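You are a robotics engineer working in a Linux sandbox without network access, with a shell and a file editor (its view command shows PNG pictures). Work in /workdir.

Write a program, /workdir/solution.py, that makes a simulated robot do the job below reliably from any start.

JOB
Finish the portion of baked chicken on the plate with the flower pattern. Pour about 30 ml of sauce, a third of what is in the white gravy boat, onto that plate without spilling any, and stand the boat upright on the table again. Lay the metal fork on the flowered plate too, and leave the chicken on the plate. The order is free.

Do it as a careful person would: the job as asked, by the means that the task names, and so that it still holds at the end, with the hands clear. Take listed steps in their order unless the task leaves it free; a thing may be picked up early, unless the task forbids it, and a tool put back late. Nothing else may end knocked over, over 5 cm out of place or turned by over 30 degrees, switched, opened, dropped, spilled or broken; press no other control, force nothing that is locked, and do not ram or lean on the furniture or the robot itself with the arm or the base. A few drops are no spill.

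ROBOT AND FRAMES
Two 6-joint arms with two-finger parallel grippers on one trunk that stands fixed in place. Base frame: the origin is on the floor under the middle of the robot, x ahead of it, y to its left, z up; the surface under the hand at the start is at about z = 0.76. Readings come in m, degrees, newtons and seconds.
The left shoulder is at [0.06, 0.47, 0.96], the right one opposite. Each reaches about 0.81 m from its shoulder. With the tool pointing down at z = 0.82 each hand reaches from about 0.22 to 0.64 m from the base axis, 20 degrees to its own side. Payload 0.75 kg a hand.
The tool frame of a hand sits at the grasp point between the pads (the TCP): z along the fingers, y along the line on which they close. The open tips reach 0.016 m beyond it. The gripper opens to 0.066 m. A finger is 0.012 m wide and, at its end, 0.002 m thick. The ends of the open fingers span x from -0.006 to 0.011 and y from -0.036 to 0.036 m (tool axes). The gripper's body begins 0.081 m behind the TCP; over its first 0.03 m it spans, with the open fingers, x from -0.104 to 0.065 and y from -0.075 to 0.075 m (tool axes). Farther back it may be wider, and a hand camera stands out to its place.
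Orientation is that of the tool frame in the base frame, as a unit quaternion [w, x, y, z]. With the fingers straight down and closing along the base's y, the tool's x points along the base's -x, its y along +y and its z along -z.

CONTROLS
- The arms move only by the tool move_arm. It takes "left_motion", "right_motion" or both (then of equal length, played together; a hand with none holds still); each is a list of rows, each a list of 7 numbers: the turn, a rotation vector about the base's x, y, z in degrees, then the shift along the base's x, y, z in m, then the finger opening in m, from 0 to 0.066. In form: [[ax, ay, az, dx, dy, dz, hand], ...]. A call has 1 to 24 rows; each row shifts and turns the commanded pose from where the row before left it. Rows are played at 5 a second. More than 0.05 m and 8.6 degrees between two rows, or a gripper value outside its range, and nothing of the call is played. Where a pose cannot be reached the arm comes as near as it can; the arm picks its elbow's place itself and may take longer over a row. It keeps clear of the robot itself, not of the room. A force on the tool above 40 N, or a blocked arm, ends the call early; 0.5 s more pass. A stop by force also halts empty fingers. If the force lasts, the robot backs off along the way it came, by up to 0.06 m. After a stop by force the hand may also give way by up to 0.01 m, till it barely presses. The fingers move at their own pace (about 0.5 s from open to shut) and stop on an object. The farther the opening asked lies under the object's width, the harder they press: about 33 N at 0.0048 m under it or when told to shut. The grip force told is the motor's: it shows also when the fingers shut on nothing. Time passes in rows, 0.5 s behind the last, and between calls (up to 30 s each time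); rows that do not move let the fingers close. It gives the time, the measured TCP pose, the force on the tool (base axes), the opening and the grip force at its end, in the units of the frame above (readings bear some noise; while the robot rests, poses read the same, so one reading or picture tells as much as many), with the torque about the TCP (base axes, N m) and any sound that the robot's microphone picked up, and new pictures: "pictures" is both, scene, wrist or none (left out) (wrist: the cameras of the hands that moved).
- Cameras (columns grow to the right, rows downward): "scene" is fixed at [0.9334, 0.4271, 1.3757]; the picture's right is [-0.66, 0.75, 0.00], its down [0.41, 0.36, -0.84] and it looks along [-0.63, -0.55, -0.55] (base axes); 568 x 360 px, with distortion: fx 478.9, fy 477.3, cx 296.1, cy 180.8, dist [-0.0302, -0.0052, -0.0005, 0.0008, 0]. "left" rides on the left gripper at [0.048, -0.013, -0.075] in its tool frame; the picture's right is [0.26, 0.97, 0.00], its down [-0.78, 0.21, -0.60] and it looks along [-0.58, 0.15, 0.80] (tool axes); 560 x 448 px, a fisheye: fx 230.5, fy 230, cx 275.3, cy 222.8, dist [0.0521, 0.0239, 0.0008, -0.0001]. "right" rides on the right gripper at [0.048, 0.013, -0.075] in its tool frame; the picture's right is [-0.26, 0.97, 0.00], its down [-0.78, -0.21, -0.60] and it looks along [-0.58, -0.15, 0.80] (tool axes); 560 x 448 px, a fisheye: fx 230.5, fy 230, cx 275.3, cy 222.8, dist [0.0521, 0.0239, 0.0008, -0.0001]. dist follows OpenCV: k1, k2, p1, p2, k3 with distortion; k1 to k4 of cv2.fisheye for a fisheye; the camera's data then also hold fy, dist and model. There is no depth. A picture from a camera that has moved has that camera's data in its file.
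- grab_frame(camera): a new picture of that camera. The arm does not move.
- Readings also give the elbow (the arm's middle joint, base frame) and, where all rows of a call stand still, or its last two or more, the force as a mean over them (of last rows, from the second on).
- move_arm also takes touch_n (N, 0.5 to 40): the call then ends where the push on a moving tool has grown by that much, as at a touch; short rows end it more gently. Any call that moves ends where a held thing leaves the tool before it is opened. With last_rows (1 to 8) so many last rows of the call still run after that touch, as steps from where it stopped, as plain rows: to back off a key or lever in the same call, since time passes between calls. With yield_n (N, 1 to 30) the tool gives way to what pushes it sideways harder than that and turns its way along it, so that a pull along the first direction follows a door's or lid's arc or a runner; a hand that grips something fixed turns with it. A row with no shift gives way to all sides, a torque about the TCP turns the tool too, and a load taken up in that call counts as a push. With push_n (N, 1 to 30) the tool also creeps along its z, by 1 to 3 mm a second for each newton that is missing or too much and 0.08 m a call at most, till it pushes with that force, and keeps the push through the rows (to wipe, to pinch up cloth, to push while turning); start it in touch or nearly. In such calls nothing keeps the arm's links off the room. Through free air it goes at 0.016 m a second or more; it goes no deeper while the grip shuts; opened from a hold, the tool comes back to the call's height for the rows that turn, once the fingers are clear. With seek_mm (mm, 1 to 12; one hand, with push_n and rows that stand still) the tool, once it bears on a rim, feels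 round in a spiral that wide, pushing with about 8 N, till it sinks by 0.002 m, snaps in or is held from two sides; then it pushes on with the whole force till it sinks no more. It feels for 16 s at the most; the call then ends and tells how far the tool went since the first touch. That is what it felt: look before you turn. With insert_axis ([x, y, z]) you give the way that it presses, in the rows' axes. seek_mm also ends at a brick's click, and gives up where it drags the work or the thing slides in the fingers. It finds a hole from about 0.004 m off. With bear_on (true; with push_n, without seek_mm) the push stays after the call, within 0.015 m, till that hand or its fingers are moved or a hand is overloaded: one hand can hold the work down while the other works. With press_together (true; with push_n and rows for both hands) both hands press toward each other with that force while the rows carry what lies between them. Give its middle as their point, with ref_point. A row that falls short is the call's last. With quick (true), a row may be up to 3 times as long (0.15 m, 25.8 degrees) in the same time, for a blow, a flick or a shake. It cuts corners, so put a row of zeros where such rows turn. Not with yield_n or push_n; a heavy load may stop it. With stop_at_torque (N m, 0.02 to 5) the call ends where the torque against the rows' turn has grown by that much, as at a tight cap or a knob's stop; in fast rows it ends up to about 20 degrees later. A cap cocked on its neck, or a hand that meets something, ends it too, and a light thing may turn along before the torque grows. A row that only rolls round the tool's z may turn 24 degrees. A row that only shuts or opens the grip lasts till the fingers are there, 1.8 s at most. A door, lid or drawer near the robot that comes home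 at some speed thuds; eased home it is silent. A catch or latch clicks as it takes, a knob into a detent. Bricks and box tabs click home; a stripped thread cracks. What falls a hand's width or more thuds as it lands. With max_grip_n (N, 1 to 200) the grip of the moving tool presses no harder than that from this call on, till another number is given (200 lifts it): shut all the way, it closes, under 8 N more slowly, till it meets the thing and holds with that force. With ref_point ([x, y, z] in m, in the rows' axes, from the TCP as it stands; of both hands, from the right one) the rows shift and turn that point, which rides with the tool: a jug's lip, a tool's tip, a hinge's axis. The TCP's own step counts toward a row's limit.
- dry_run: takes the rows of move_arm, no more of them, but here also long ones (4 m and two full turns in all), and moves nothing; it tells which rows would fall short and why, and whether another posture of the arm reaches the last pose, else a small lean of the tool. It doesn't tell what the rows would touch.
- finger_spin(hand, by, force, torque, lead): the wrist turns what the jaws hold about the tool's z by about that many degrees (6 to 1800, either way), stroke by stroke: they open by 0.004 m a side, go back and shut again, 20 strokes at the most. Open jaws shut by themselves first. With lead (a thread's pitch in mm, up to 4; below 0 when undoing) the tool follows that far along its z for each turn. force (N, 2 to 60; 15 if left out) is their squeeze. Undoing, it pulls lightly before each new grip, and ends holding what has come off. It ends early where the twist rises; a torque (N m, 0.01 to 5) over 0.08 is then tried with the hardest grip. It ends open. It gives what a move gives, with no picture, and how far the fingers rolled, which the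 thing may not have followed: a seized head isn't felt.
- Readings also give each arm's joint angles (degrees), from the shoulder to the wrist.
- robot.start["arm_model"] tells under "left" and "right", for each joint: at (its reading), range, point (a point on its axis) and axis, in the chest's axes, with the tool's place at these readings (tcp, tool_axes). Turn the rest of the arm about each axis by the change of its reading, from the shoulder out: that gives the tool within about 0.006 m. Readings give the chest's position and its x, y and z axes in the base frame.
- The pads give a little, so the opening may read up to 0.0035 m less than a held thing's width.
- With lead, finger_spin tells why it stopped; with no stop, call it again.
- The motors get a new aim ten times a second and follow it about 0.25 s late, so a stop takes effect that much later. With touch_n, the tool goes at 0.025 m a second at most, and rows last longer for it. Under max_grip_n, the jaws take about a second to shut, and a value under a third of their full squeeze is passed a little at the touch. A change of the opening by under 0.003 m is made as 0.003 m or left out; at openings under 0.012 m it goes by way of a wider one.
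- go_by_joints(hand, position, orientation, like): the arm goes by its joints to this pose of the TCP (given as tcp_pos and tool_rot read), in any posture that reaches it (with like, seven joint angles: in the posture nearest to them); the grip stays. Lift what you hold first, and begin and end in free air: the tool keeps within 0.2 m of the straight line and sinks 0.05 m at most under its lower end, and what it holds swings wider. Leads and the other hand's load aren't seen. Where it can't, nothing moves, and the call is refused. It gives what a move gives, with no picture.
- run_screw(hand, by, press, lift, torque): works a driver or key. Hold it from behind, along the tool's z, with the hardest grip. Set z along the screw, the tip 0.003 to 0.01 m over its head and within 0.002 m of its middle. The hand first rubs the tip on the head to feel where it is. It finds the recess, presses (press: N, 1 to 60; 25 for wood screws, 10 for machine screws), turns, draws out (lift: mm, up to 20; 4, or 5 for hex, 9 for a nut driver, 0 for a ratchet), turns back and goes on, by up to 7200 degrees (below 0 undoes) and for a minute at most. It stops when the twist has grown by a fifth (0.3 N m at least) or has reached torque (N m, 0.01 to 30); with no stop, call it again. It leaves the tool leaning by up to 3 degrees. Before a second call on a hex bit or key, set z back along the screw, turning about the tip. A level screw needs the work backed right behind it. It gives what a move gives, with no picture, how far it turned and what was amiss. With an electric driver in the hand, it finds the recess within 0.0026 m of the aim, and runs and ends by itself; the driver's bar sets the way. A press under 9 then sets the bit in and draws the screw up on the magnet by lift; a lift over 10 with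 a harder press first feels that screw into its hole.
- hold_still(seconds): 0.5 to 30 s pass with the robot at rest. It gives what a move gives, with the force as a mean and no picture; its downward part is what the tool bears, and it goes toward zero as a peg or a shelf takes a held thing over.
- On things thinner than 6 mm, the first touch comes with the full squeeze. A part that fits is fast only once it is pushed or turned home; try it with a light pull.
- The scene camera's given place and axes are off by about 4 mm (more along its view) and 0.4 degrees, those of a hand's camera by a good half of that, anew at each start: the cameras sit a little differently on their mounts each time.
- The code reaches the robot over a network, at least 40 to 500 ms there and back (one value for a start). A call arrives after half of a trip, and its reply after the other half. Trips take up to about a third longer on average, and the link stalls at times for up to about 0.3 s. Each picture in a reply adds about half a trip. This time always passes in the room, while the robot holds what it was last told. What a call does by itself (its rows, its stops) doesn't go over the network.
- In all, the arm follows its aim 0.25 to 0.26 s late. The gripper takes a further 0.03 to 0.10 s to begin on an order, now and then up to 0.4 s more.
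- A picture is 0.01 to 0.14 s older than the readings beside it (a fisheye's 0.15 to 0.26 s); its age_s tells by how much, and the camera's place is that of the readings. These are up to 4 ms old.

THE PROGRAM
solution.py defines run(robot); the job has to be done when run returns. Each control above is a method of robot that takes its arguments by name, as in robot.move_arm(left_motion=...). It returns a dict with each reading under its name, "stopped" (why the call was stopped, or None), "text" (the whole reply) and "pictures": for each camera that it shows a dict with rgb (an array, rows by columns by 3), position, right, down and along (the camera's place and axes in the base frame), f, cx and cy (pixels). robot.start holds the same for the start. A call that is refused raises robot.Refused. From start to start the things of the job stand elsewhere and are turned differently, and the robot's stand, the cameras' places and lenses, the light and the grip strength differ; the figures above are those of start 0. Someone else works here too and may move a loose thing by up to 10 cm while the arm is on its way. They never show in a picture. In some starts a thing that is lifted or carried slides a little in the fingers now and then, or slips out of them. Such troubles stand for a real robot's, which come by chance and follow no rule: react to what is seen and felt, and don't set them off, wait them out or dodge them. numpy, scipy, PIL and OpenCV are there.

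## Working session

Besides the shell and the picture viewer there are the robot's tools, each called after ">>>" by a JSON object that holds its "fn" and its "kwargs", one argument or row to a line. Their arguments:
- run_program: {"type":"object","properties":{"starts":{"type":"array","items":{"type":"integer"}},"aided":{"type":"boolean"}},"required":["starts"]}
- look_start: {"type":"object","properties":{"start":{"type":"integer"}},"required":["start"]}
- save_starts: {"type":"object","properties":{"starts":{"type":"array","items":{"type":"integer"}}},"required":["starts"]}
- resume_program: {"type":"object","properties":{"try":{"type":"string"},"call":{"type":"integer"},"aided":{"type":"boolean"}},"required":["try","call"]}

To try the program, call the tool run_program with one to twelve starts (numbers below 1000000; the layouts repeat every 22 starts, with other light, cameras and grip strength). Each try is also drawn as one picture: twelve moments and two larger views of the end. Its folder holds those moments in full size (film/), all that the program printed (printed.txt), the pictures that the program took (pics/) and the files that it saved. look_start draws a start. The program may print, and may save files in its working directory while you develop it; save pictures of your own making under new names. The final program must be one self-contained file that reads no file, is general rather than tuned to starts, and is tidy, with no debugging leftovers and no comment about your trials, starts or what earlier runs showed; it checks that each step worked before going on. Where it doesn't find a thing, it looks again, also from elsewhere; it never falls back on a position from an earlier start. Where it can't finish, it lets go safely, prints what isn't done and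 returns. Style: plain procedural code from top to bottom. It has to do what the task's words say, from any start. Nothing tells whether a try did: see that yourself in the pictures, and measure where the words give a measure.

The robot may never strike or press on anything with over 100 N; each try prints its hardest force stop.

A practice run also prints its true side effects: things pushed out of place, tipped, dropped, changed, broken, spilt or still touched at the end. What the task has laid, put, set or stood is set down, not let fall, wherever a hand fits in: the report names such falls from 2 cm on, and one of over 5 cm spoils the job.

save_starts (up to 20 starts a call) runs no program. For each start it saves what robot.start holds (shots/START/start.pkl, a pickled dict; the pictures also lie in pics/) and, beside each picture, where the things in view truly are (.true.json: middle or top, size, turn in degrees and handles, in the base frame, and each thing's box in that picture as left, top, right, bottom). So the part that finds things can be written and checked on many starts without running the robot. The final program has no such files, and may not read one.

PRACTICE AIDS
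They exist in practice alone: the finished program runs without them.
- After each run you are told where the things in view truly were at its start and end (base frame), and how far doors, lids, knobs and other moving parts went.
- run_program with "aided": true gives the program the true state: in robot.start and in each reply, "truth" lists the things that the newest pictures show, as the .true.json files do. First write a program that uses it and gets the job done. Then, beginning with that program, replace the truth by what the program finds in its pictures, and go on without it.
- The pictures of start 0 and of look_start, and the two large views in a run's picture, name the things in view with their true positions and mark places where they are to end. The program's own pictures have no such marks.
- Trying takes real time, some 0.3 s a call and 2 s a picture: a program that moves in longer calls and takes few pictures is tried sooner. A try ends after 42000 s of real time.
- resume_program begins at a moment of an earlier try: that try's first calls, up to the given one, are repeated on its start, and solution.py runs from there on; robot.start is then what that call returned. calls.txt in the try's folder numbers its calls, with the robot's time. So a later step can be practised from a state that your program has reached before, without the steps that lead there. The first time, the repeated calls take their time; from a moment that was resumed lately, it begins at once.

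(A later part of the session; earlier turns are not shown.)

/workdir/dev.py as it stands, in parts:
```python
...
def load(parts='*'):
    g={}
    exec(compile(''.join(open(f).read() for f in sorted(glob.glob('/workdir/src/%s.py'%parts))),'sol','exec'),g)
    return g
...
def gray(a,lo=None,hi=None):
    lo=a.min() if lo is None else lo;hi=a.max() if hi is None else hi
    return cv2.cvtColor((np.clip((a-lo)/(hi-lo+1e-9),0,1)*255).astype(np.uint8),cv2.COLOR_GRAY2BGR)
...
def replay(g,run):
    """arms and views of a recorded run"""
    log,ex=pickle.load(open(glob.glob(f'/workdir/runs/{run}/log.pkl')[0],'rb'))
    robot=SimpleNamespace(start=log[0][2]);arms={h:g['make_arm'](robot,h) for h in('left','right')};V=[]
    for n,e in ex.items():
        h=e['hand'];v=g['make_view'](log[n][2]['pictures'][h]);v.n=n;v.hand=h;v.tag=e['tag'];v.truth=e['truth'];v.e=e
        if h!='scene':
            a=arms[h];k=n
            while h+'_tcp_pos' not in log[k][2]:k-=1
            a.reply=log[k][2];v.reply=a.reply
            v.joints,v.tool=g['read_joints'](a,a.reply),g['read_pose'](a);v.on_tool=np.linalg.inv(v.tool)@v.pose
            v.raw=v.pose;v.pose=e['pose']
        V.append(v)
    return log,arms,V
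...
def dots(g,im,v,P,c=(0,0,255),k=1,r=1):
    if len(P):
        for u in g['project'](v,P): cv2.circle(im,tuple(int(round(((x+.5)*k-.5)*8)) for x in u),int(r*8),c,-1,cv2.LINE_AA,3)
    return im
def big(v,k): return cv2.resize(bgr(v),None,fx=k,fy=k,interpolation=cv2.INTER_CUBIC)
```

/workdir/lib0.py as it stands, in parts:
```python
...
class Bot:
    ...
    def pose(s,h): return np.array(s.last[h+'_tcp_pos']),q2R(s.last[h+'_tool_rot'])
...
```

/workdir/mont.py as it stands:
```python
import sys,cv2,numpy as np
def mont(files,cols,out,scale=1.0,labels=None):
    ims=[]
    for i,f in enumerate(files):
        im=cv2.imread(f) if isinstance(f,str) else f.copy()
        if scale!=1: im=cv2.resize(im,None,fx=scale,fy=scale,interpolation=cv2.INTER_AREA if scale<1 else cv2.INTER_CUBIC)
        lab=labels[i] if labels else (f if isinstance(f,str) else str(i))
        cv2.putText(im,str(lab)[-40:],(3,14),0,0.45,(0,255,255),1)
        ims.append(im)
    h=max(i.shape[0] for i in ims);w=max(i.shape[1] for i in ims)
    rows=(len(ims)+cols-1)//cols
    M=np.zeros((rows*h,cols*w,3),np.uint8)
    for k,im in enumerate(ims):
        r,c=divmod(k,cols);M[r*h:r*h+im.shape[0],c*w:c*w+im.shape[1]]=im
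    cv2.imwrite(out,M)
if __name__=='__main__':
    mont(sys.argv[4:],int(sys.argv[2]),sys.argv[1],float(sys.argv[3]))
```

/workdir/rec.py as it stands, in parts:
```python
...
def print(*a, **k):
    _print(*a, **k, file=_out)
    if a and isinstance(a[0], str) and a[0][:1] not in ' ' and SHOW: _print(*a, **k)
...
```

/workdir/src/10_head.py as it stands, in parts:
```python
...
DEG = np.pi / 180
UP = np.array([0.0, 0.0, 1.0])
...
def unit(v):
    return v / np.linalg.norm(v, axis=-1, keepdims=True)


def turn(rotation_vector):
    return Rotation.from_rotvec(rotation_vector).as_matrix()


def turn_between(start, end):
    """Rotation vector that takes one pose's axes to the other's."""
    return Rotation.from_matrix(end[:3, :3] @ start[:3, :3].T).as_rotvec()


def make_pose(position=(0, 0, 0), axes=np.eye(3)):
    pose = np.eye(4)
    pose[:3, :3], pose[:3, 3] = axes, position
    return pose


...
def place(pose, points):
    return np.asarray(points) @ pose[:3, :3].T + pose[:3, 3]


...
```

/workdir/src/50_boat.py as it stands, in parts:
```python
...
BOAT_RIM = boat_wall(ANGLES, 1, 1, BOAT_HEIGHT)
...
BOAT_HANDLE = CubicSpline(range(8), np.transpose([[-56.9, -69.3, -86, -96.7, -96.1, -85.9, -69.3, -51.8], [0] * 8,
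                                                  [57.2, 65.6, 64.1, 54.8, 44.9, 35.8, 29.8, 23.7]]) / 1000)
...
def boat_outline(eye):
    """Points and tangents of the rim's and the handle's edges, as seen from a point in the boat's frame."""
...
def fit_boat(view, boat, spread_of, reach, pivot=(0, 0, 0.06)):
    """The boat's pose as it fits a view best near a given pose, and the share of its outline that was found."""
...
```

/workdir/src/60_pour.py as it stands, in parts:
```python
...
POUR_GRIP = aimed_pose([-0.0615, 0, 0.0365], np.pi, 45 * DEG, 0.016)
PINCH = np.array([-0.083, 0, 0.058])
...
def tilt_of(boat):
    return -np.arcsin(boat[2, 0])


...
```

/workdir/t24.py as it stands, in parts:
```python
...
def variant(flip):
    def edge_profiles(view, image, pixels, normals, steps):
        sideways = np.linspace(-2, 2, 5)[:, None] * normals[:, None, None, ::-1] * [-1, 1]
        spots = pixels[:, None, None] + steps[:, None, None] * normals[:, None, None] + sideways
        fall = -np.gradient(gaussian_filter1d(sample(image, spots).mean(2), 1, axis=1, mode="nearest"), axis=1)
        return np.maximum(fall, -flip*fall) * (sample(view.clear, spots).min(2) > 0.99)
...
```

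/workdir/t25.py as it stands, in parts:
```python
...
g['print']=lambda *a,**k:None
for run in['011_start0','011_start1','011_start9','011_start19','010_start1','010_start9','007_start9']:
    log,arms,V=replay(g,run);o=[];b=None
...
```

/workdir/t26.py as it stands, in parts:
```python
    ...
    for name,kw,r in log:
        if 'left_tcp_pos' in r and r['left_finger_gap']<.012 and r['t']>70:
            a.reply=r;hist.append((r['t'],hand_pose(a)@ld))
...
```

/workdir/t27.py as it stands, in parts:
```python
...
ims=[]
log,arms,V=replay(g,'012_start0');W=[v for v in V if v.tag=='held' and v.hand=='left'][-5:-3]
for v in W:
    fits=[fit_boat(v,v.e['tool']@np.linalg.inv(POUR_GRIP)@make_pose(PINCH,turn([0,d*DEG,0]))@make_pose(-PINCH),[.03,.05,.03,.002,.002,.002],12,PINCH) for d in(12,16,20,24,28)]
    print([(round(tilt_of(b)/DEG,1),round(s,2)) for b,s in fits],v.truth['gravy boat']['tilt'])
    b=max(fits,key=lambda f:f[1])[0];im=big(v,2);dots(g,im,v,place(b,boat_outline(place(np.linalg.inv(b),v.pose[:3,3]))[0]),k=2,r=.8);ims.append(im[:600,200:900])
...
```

View /workdir/start0/pics/000_scene.png

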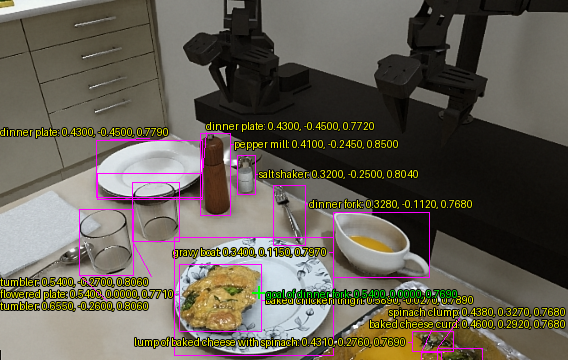

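View /workdir/v/a.png

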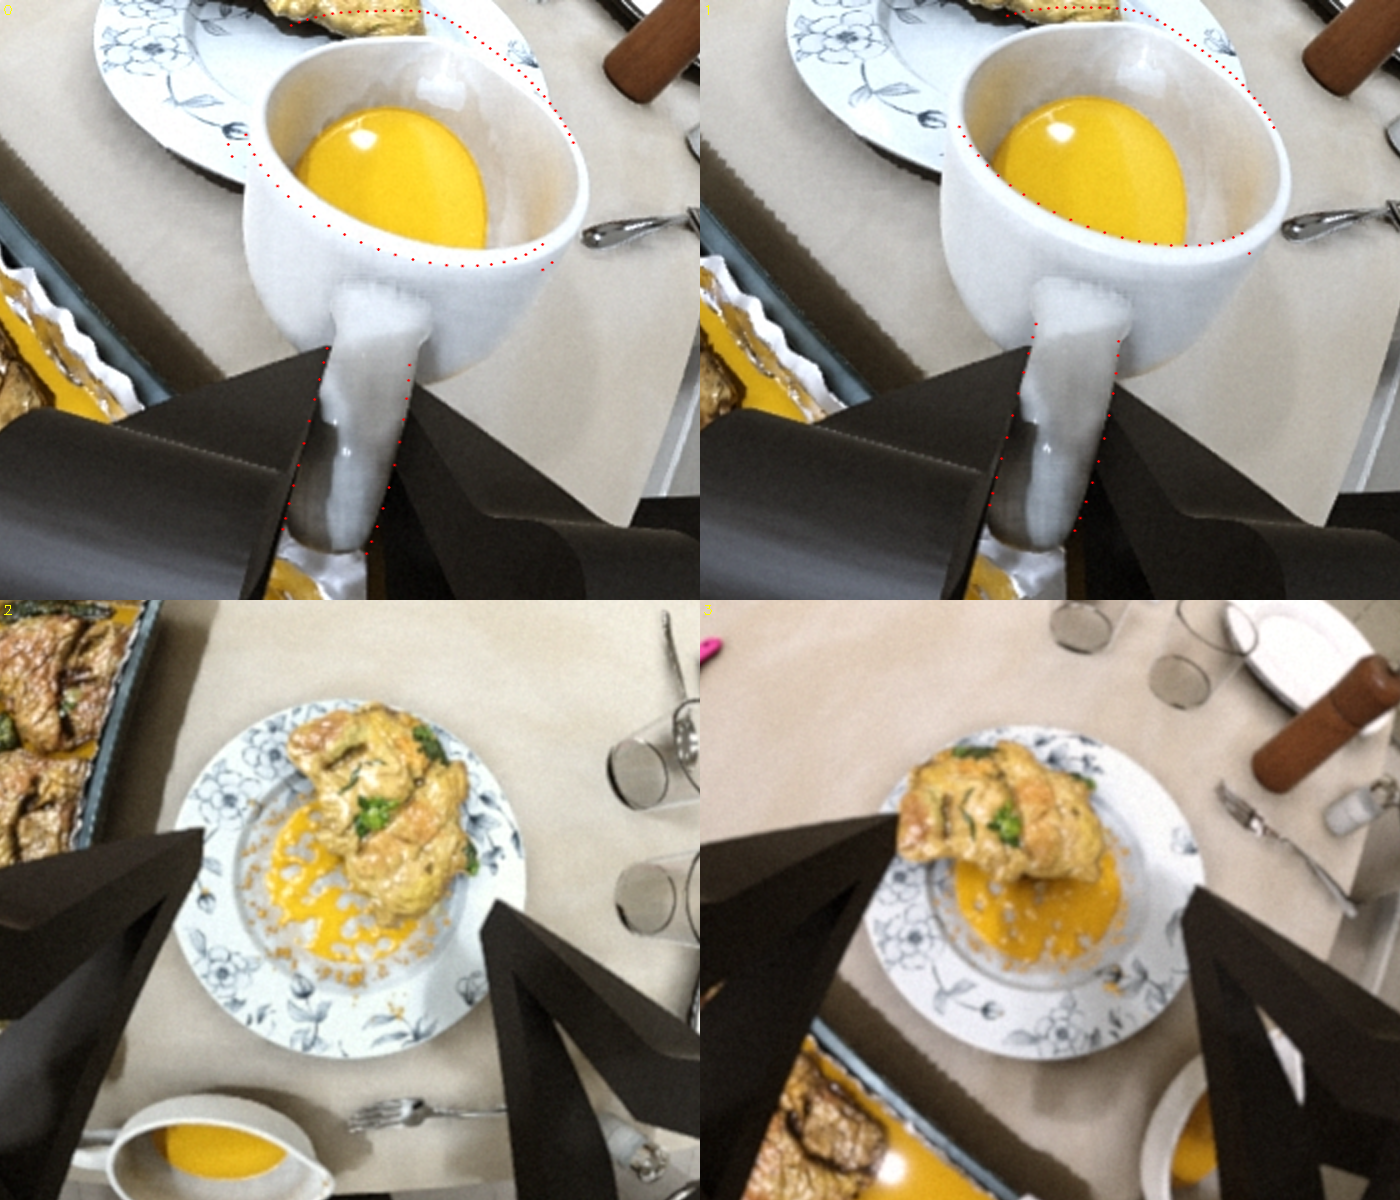

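```bash
cd /workdir; cat > t28.py <<'E'
from dev import *
g=load();globals().update(g)
ims=[]
def rel(v,b):
    e=np.linalg.inv(b)@v.e['tool']  # hand in boat frame
    return (turn_between(e,POUR_GRIP)/DEG).round(1),((e-POUR_GRIP)[:3,3]*1000).round(1)
log,arms,V=replay(g,'012_start0');W=[v for v in V if v.tag=='held' and v.hand=='left'][2:]
for v in W:
    fits=[]
    for d in (0,6,12,16,20,24,28):
      for sx in (0,.004,.008):
        for sz in (-.003,0,.003):
          fits.append(fit_boat(v,v.e['tool']@np.linalg.inv(POUR_GRIP)@make_pose(PINCH,turn([0,d*DEG,0]))@make_pose(-PINCH+[sx,0,sz]),[.04,.05,.03,.003,.002,.003],12,PINCH))
    fits.sort(key=lambda f:-f[1])
    b=fits[0][0]
    print(v.reply['t'],round(tilt_of(b)/DEG,1),v.truth['gravy boat']['tilt'],[round(f[1],2) for f in fits[:40:5]],*rel(v,b),v.reply['left_finger_gap'])
    im=big(v,2);dots(g,im,v,place(b,boat_outline(place(np.linalg.inv(b),v.pose[:3,3]))[0]),k=2,r=.8);ims.append(im[:600,250:850])
mont(ims[2:8],3,'v/a.png',.8)
E
time python3 t28.py
```

```text
114.9 0.1 0 [np.float64(0.92), np.float64(0.89), np.float64(0.88), np.float64(0.84), np.float64(0.67), np.float64(0.64), np.float64(0.6), np.float64(0.56)] [ 1.1  0.  -0.7] [-2.1 -1.3 -1. ] 0.008
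117.8 0.4 1 [np.float64(0.95), np.float64(0.92), np.float64(0.88), np.float64(0.82), np.float64(0.63), np.float64(0.59), np.float64(0.57), np.float64(0.53)] [ 1.9  0.2 -1. ] [-2.4 -1.6 -0.5] 0.0082
122.8 23.8 24 [np.float64(0.92), np.float64(0.9), np.float64(0.9), np.float64(0.81), np.float64(0.68), np.float64(0.5), np.float64(0.49), np.float64(0.45)] [ 3.8 11.9 -1.5] [-4.4 -1.8  4.5] 0.0098
131.2 14.9 20 [np.float64(0.65), np.float64(0.61), np.float64(0.6), np.float64(0.54), np.float64(0.5), np.float64(0.47), np.float64(0.45), np.float64(0.42)] [-0.5 15.4 -2.9] [-5.3  0.8  0.8] 0.0086
137.5 16.3 19 [np.float64(0.68), np.float64(0.62), np.float64(0.6), np.float64(0.57), np.float64(0.53), np.float64(0.48), np.float64(0.44), np.float64(0.41)] [-3.7 16.7 -4.2] [-4.9  1.7 -0.5] 0.0086
141.8 16.8 17 [np.float64(0.92), np.float64(0.9), np.float64(0.74), np.float64(0.57), np.float64(0.46), np.float64(0.43), np.float64(0.41), np.float64(0.37)] [ 2.1 14.1  2.7] [-6.1  0.1 -0.1] 0.0084
148.8 3.5 4 [np.float64(0.92), np.float64(0.91), np.float64(0.91), np.float64(0.81), np.float64(0.6), np.float64(0.46), np.float64(0.43), np.float64(0.41)] [1.7 4.1 0.2] [-5.9 -1.4 -2.6] 0.008
150.5 1.0 1 [np.float64(0.93), np.float64(0.9), np.float64(0.88), np.float64(0.8), np.float64(0.63), np.float64(0.55), np.float64(0.42), np.float64(0.4)] [ 1.4  2.  -0.3] [-5.4 -1.6 -2.6] 0.008
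real	0m11.392s
user	0m21.284s
sys	0m0.244s
```

View /workdir/v/a.png

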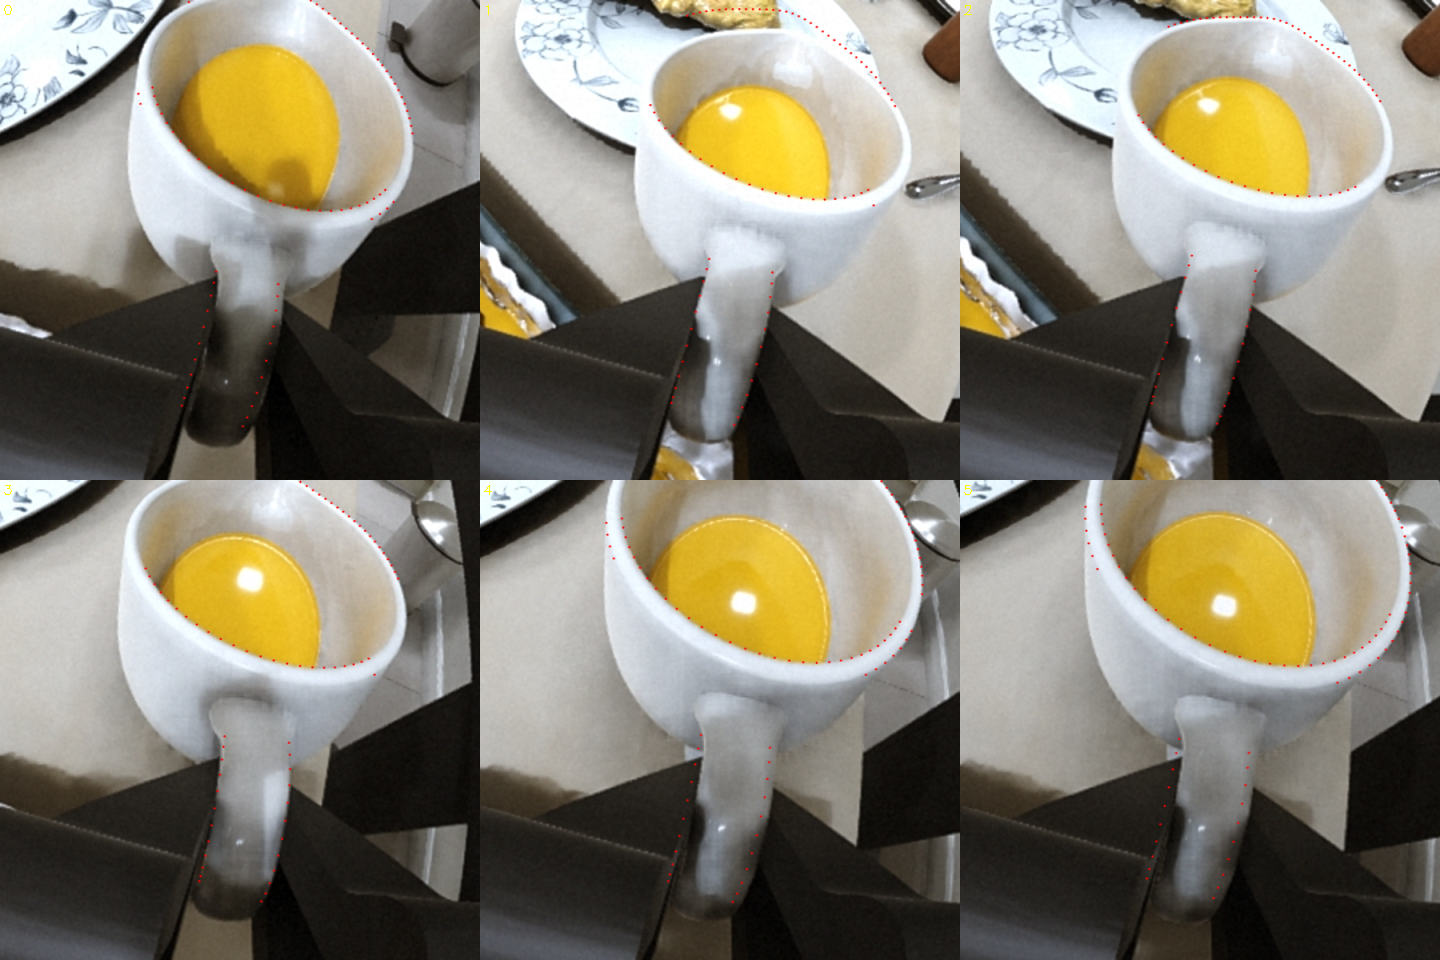

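```bash
cd /workdir
cat > t29.py <<'E'
from dev import *
import sys
g=load();globals().update(g)
ep=g['edge_profiles']
def rel(v,b):
    e=np.linalg.inv(b)@v.e['tool']  # hand in boat frame
    return (turn_between(e,POUR_GRIP)/DEG).round(1),((e-POUR_GRIP)[:3,3]*1000).round(1)
def either(w):
    def f(view,image,pixels,normals,steps):
        return np.maximum(ep(view,image,pixels,normals,steps),w*ep(view,-image,pixels,normals,steps))
    return f
log,arms,V=replay(g,'012_start0');W=[v for v in V if v.tag=='held' and v.hand=='left'][2:]
ims=[]
for w in (0.5,1):
  g['edge_profiles']=either(w)
  for v in W:
    fits=[]
    for d in (0,8,16,24):
          fits.append(fit_boat(v,v.e['tool']@np.linalg.inv(POUR_GRIP)@make_pose(PINCH,turn([0,d*DEG,0]))@make_pose(-PINCH+[.004,0,0]),[.03,.06,.02,.003,.0015,.003],14,PINCH))
    b=max(fits,key=lambda f:f[1])[0]
    print(v.reply['t'],round(tilt_of(b)/DEG,1),v.truth['gravy boat']['tilt'],[(round(tilt_of(f[0])/DEG),float(round(f[1],2))) for f in fits],*rel(v,b),v.reply['left_finger_gap'])
    if v in W[3:5]: im=big(v,3);dots(g,im,v,place(b,boat_outline(place(np.linalg.inv(b),v.pose[:3,3]))[0]),k=3,r=.9);ims.append(im[:500,600:1250])
for v in W[3:5]: ims.append(cv2.resize(gray(v.white,3.5,6.2),None,fx=3,fy=3,interpolation=cv2.INTER_CUBIC)[:500,600:1250])
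mont(ims,2,'v/a.png',.9)
E
time python3 t29.py
```

```text
114.9 -0.2 0 [(0, 0.89), (0, 0.9), (20, 0.59), (21, 0.69)] [ 0.5 -0.2  0.2] [-2.4  0.1 -0.6] 0.008Traceback (most recent call last):
  File "/workdir/t29.py", line 22, in <module>
    if v in W[3:5]: im=big(v,3);dots(g,im,v,place(b,boat_outline(place(np.linalg.inv(b),v.pose[:3,3]))[0]),k=3,r=.9);ims.append(im[:500,600:1250])
       ^^^^^^^^^^^
ValueError: The truth value of an array with more than one element is ambiguous. Use a.any() or a.all()

real	0m1.240s
user	0m1.343s
sys	0m0.248s
```

View /workdir/v/a.png

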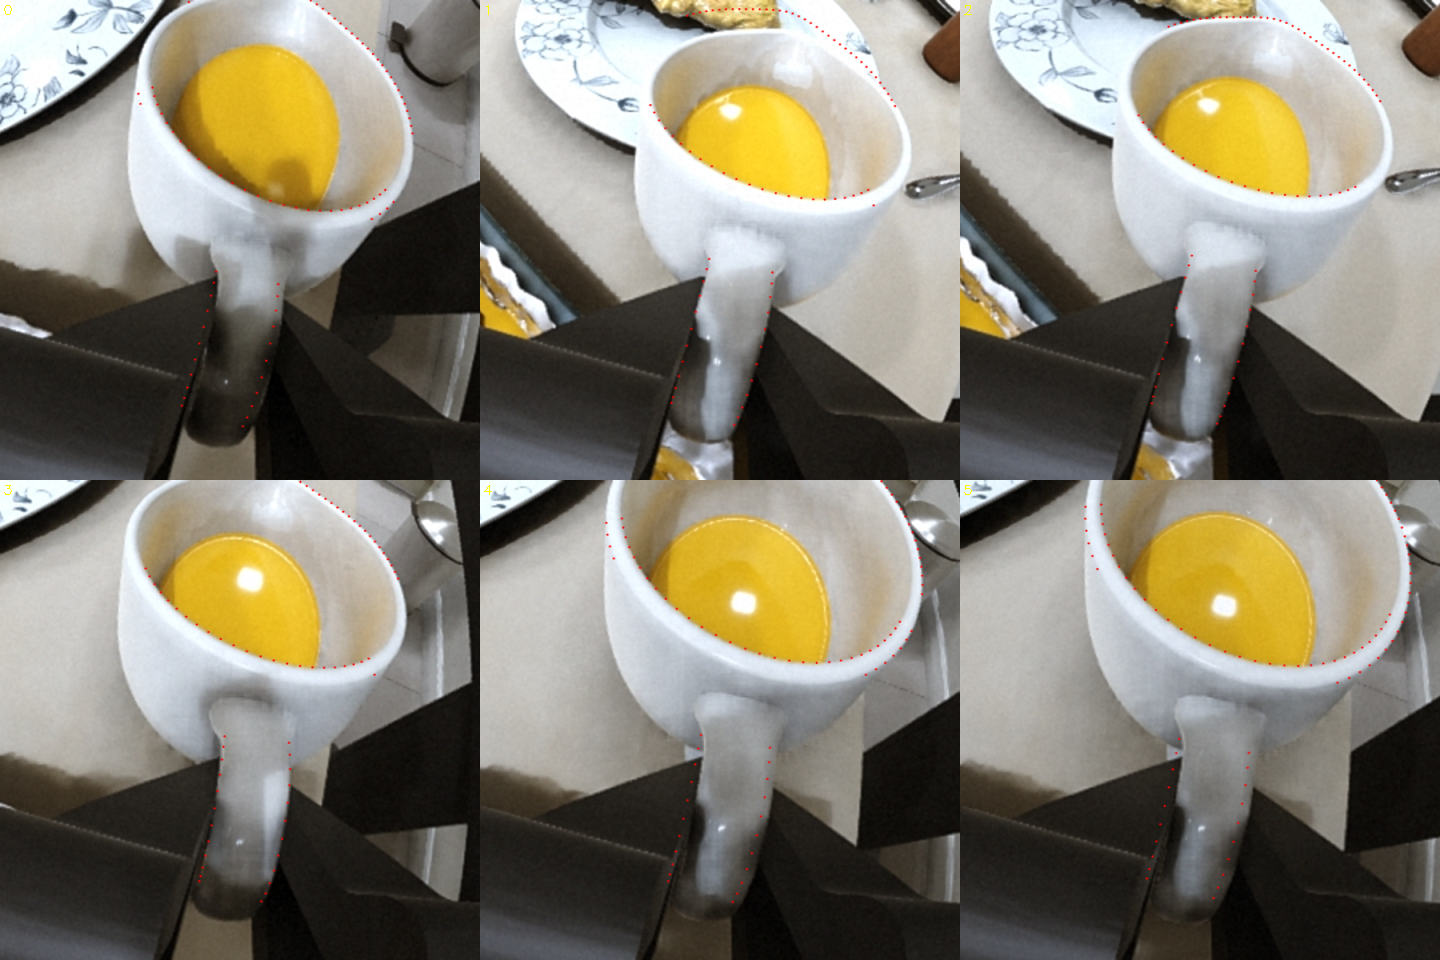

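```bash
cd /workdir; sed -i 's/if v in W\[3:5\]:/if 130<v.reply["t"]<140:/' t29.py; python3 t29.py
```

```text
114.9 -0.2 0 [(0, 0.89), (0, 0.9), (20, 0.59), (21, 0.69)] [ 0.5 -0.2  0.2] [-2.4  0.1 -0.6] 0.008
117.8 0.0 1 [(0, 0.92), (3, 0.76), (20, 0.66), (22, 0.61)] [ 0.7 -0.2  1.5] [-2.7  1.7 -0.1] 0.0082
122.8 23.7 24 [(14, 0.51), (20, 0.62), (24, 0.92), (35, 0.38)] [ 3.2 11.7 -0.2] [-4.8  0.1  4.9] 0.0098
131.2 18.4 20 [(0, 0.52), (10, 0.61), (18, 0.76), (27, 0.33)] [-2.4 19.1 -3.7] [-4.2  1.4 -0.5] 0.0086
137.5 17.0 19 [(2, 0.42), (12, 0.6), (17, 0.79), (25, 0.42)] [-1.8 17.2 -3.3] [-4.5  1.1 -0.9] 0.0086
141.8 16.9 17 [(7, 0.57), (7, 0.68), (17, 0.88), (28, 0.61)] [ 2.2 14.3  1.6] [-6.  -1.3 -0.2] 0.0084
148.8 3.6 4 [(4, 0.93), (4, 0.88), (20, 0.6), (20, 0.5)] [ 2.   4.2 -0.6] [-5.7 -2.6 -2.8] 0.008
150.5 1.0 1 [(1, 0.93), (1, 0.74), (19, 0.71), (21, 0.72)] [ 1.4  2.  -0.4] [-5.4 -1.6 -2.6] 0.008
114.9 -0.3 0 [(0, 0.89), (3, 0.67), (20, 0.64), (21, 0.51)] [ 0.6 -0.3  0.2] [-2.4  0.  -0.6] 0.008
117.8 0.2 1 [(0, 0.94), (3, 0.76), (20, 0.66), (22, 0.57)] [ 1.3 -0.   0.5] [-2.5  0.3 -0.4] 0.0082
122.8 23.7 24 [(15, 0.49), (20, 0.69), (24, 0.93), (35, 0.43)] [ 3.2 11.8 -0.2] [-4.8  0.   4.9] 0.0098
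131.2 18.0 20 [(0, 0.55), (8, 0.56), (18, 0.67), (27, 0.41)] [ 0.  18.5 -2.6] [-3.7  0.5 -0.8] 0.0086
137.5 16.9 19 [(0, 0.43), (14, 0.63), (17, 0.82), (25, 0.45)] [-1.7 17.1 -3.3] [-4.6  1.1 -0.8] 0.0086
141.8 16.9 17 [(7, 0.54), (9, 0.69), (17, 0.88), (29, 0.55)] [ 2.2 14.3  1.5] [-6.  -1.3 -0.2] 0.0084
148.8 3.6 4 [(4, 0.92), (4, 0.94), (20, 0.68), (22, 0.69)] [1.5 4.3 0.1] [-5.9 -1.4 -2.7] 0.008
150.5 1.0 1 [(1, 0.93), (5, 0.74), (20, 0.69), (21, 0.71)] [ 1.4  2.  -0.3] [-5.4 -1.6 -2.6] 0.008
```

View /workdir/v/a.png

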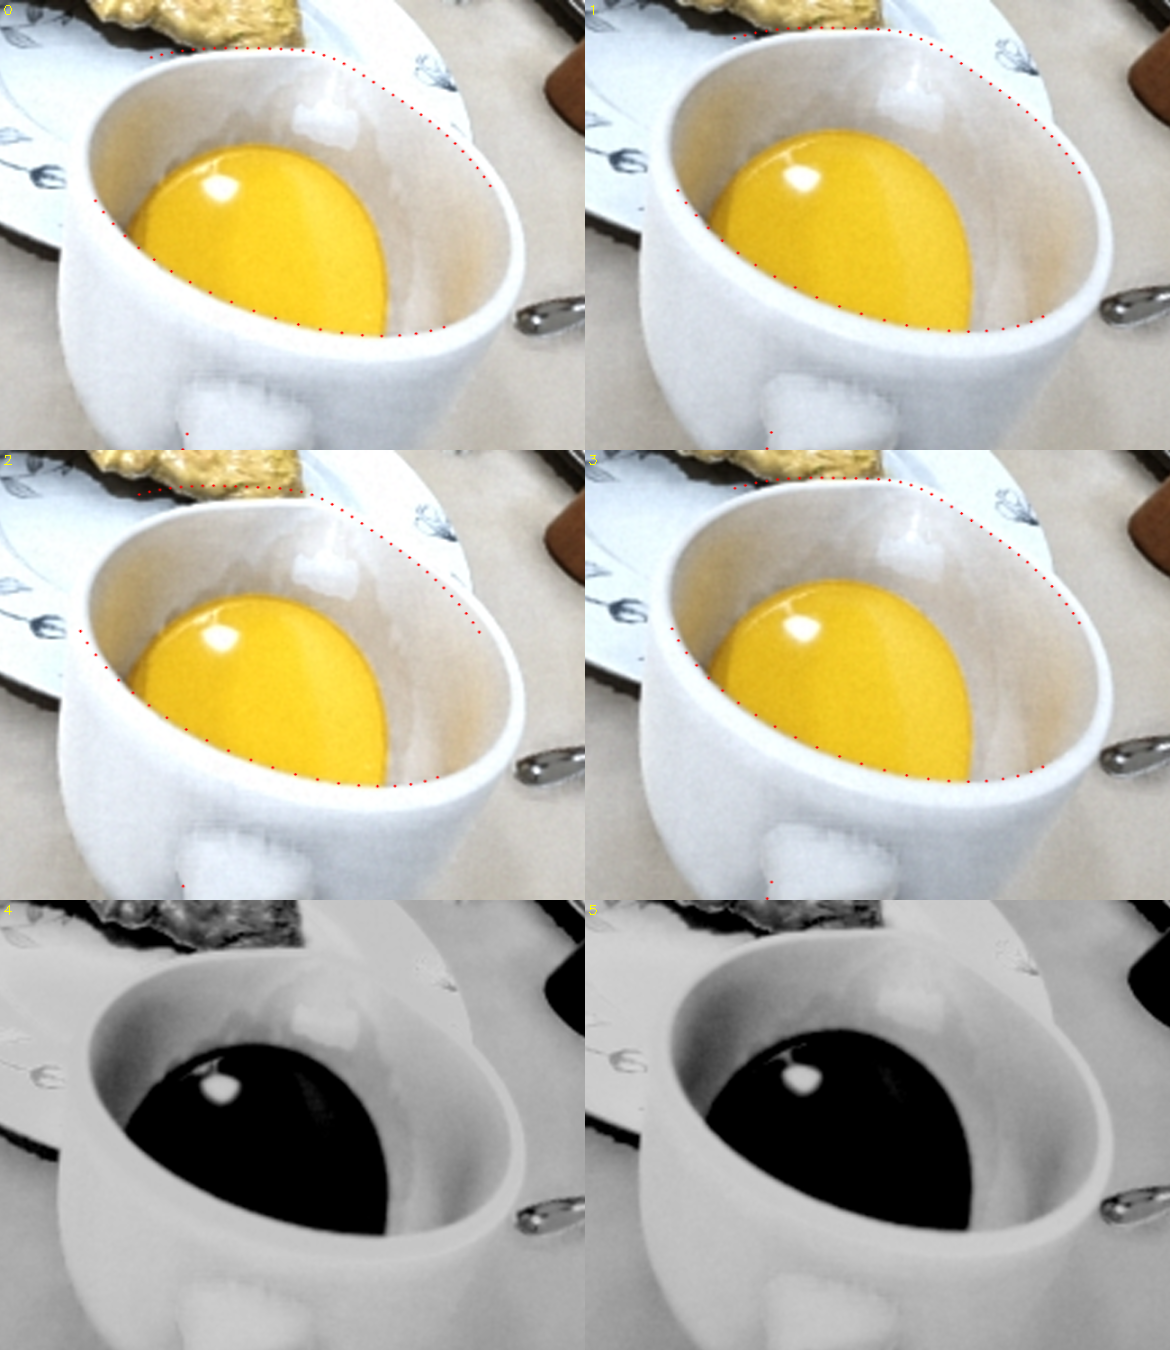

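```bash
cd /workdir; cat > t30.py <<'E'
from dev import *
import sys
g=load();globals().update(g)
D=[]
for r in ['011_start0','011_start1','011_start9','011_start19','012_start0','012_start2','012_start5']:
    log,arms,V=replay(g,r)
    W=[v for v in V if v.hand=='left' and .004<v.reply['left_finger_gap']<.012]
    print(r,len(W),[v.truth['gravy boat']['tilt'] for v in W])
    for v in W: v.run=r
    D+=W
for v in D:
    for k in('rgb','light','warmth'): setattr(v,k,getattr(v,k).astype(np.float32))
    v.lens={k:x for k,x in v.lens.items() if k!='rgb'}; v.reply={k:x for k,x in v.reply.items() if k!='pictures'}
pickle.dump(D,open('held.pkl','wb'))
E
python3 t30.py; ls -la held.pkl
```

```text
011_start0 31 [0, 11, 19, 17, 24, 30, 33, 36, 38, 38, 40, 40, 42, 42, 44, 44, 46, 46, 48, 48, 50, 50, 50, 36, 33, 29, 24, 16, 8, 2, 2]
011_start1 27 [0, 1, 8, 16, 24, 29, 32, 36, 38, 38, 40, 40, 42, 42, 44, 44, 46, 46, 46, 35, 33, 29, 23, 15, 8, 2, 0]
011_start9 32 [0, 1, 8, 16, 24, 29, 33, 36, 38, 38, 41, 41, 44, 44, 46, 46, 29, 29, 35, 35, 26, 26, 37, 37, 49, 49, 63, 63, 67, 68, 74, 74]
011_start19 32 [0, 2, 8, 16, 24, 29, 34, 37, 38, 38, 40, 40, 42, 42, 44, 44, 46, 46, 48, 48, 50, 50, 56, 56, 61, 61, 63, 63, 69, 69, 75, 75]
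012_start0 8 [0, 1, 24, 20, 19, 17, 4, 1]
012_start2 24 [0, 0, 13, 12, 33, 35, 36, 39, 41, 42, 42, 43, 43, 44, 45, 45, 45, 45, 45, 44, 45, 13, 13, 1]
012_start5 23 [0, 1, 12, 13, 33, 35, 37, 39, 41, 42, 42, 43, 43, 44, 44, 45, 46, 46, 45, 45, 13, 12, 1]
-rw-r--r-- 1 agent agent 1422468094 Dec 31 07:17 held.pkl
```

```bash
cd /workdir; python3 - <<'E'
from dev import *
D=pickle.load(open('held.pkl','rb'))
E=[SimpleNamespace(run=v.run,lens=v.lens,pose=v.pose,white=v.white.astype(np.float32),clear=v.clear,rgb=v.rgb.astype(np.uint8),tool=v.e['tool'],true=v.truth['gravy boat']['tilt'],t=v.reply['t']) for v in D if v.truth['gravy boat']['tilt']<=50]
pickle.dump(E,open('held.pkl','wb'));print(len(E))
E
cat > t31.py <<'E'
from dev import *
import sys
g=load();globals().update(g)
D=pickle.load(open('held.pkl','rb'))
old=g['boat_outline']
def make(zin,hin,ends):
  def boat_outline(eye):
    points, tangents = [], []
    handle = BOAT_HANDLE(np.linspace(0.9, 3.6, 14))
    for middle, half in ((BOAT_RIM, np.array([0.0026, 0.0017, 0.002])), (handle, np.array([0.005, 0.0069, 0.005]))):
        sight = unit(eye - middle)
        for side in (1,-1):
            along=side*unit(np.gradient(middle, axis=0))
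            outward = unit(np.cross(along, sight))
            shown = (outward[:, 2] > -0.35) & (np.abs(np.sum(along * sight, 1)) < ends)
            P=middle + half * unit(half * outward)
            if middle is BOAT_RIM and side<0:
                low=outward[:,2]<zin
                P[low]=(middle+hin*half*unit(unit(np.cross(along,UP))+UP*zin))[low]
                shown=(np.abs(np.sum(along * sight, 1)) < ends)
            points.append(P[shown]);tangents.append(along[shown])
    return np.concatenate(points), np.concatenate(tangents)
  return boat_outline
def droop(d): return make_pose(PINCH,turn([0,d*DEG,0]))@make_pose(-PINCH)
SP=[.02,.05,.02,.002,.0015,.002]
def test(name,f,show=False):
    g['boat_outline']=f;res={};ims=[]
    for v in D[::1]:
        h=v.tool@np.linalg.inv(POUR_GRIP);d=v.true-tilt_of(h)/DEG
        e=[]
        for off in (-3,3):
            b,s=fit_boat(v,h@droop(d+off)@make_pose([.002+.003*(d>8),0,0]),SP,12,PINCH);e.append((tilt_of(b)/DEG-v.true,s))
        res.setdefault(v.run,[]).append(e)
        if show and (v.run,v.true) in [('012_start0',19),('012_start2',43),('012_start5',44),('011_start0',46),('011_start1',44),('011_start19',44)] and len(res[v.run])%2==1:
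            im=big(v,2);dots(g,im,v,place(b,f(place(np.linalg.inv(b),v.pose[:3,3]))[0]),k=2,r=.7);ims.append(im[:400,350:850])
    print(name,' | '.join('%s %.1f±%.1f mx%.1f s%.2f/%.2f'%(r[2]+r[9:],np.mean(np.array(e)[...,0]),np.std(np.array(e)[...,0]),np.abs(np.array(e)[...,0]).max(),np.mean(np.array(e)[...,1]),np.min(np.array(e)[...,1])) for r,e in res.items()))
    if show: mont(ims[:6],3,'v/a.png',1)
if __name__=='__main__':
  test('old',old)
  test('a',make(.3,1,.95),True)
  test('b',make(.0,1,.95))
  test('c',make(.0,1.3,.95))
E
time python3 t31.py
```

```text
161
old 10 -0.2±1.0 mx4.4 s0.91/0.42 | 11 -0.2±0.5 mx2.1 s0.80/0.54 | 19 -0.0±0.4 mx0.9 s0.75/0.58 | 119 -0.1±0.6 mx2.6 s0.75/0.62 | 20 -0.5±1.1 mx4.3 s0.74/0.15 | 22 -0.4±1.0 mx5.6 s0.74/0.57 | 25 -0.4±0.8 mx2.5 s0.72/0.61
a 10 -0.2±0.6 mx3.5 s0.86/0.43 | 11 -0.2±0.5 mx2.0 s0.85/0.67 | 19 -0.2±0.3 mx0.9 s0.81/0.65 | 119 -0.2±0.6 mx2.6 s0.81/0.69 | 20 0.3±2.4 mx6.5 s0.75/0.23 | 22 -0.2±0.4 mx1.3 s0.80/0.69 | 25 0.0±0.3 mx0.6 s0.77/0.66
b 10 -0.3±0.7 mx3.6 s0.87/0.76 | 11 -0.3±0.5 mx2.2 s0.86/0.73 | 19 -0.1±0.4 mx1.0 s0.81/0.65 | 119 -0.3±0.5 mx2.5 s0.79/0.69 | 20 0.2±2.1 mx6.4 s0.75/0.25 | 22 -0.5±0.4 mx1.4 s0.77/0.65 | 25 -0.3±0.3 mx1.0 s0.76/0.65
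c 10 -0.4±0.6 mx3.5 s0.79/0.39 | 11 -0.2±0.6 mx2.5 s0.75/0.64 | 19 -0.1±0.5 mx1.3 s0.68/0.58 | 119 -0.3±0.6 mx2.5 s0.68/0.57 | 20 0.1±2.2 mx6.4 s0.68/0.22 | 22 -0.5±0.4 mx1.7 s0.70/0.61 | 25 -0.3±0.4 mx1.1 s0.73/0.64
real	0m44.784s
user	1m25.042s
sys	0m1.092s
```

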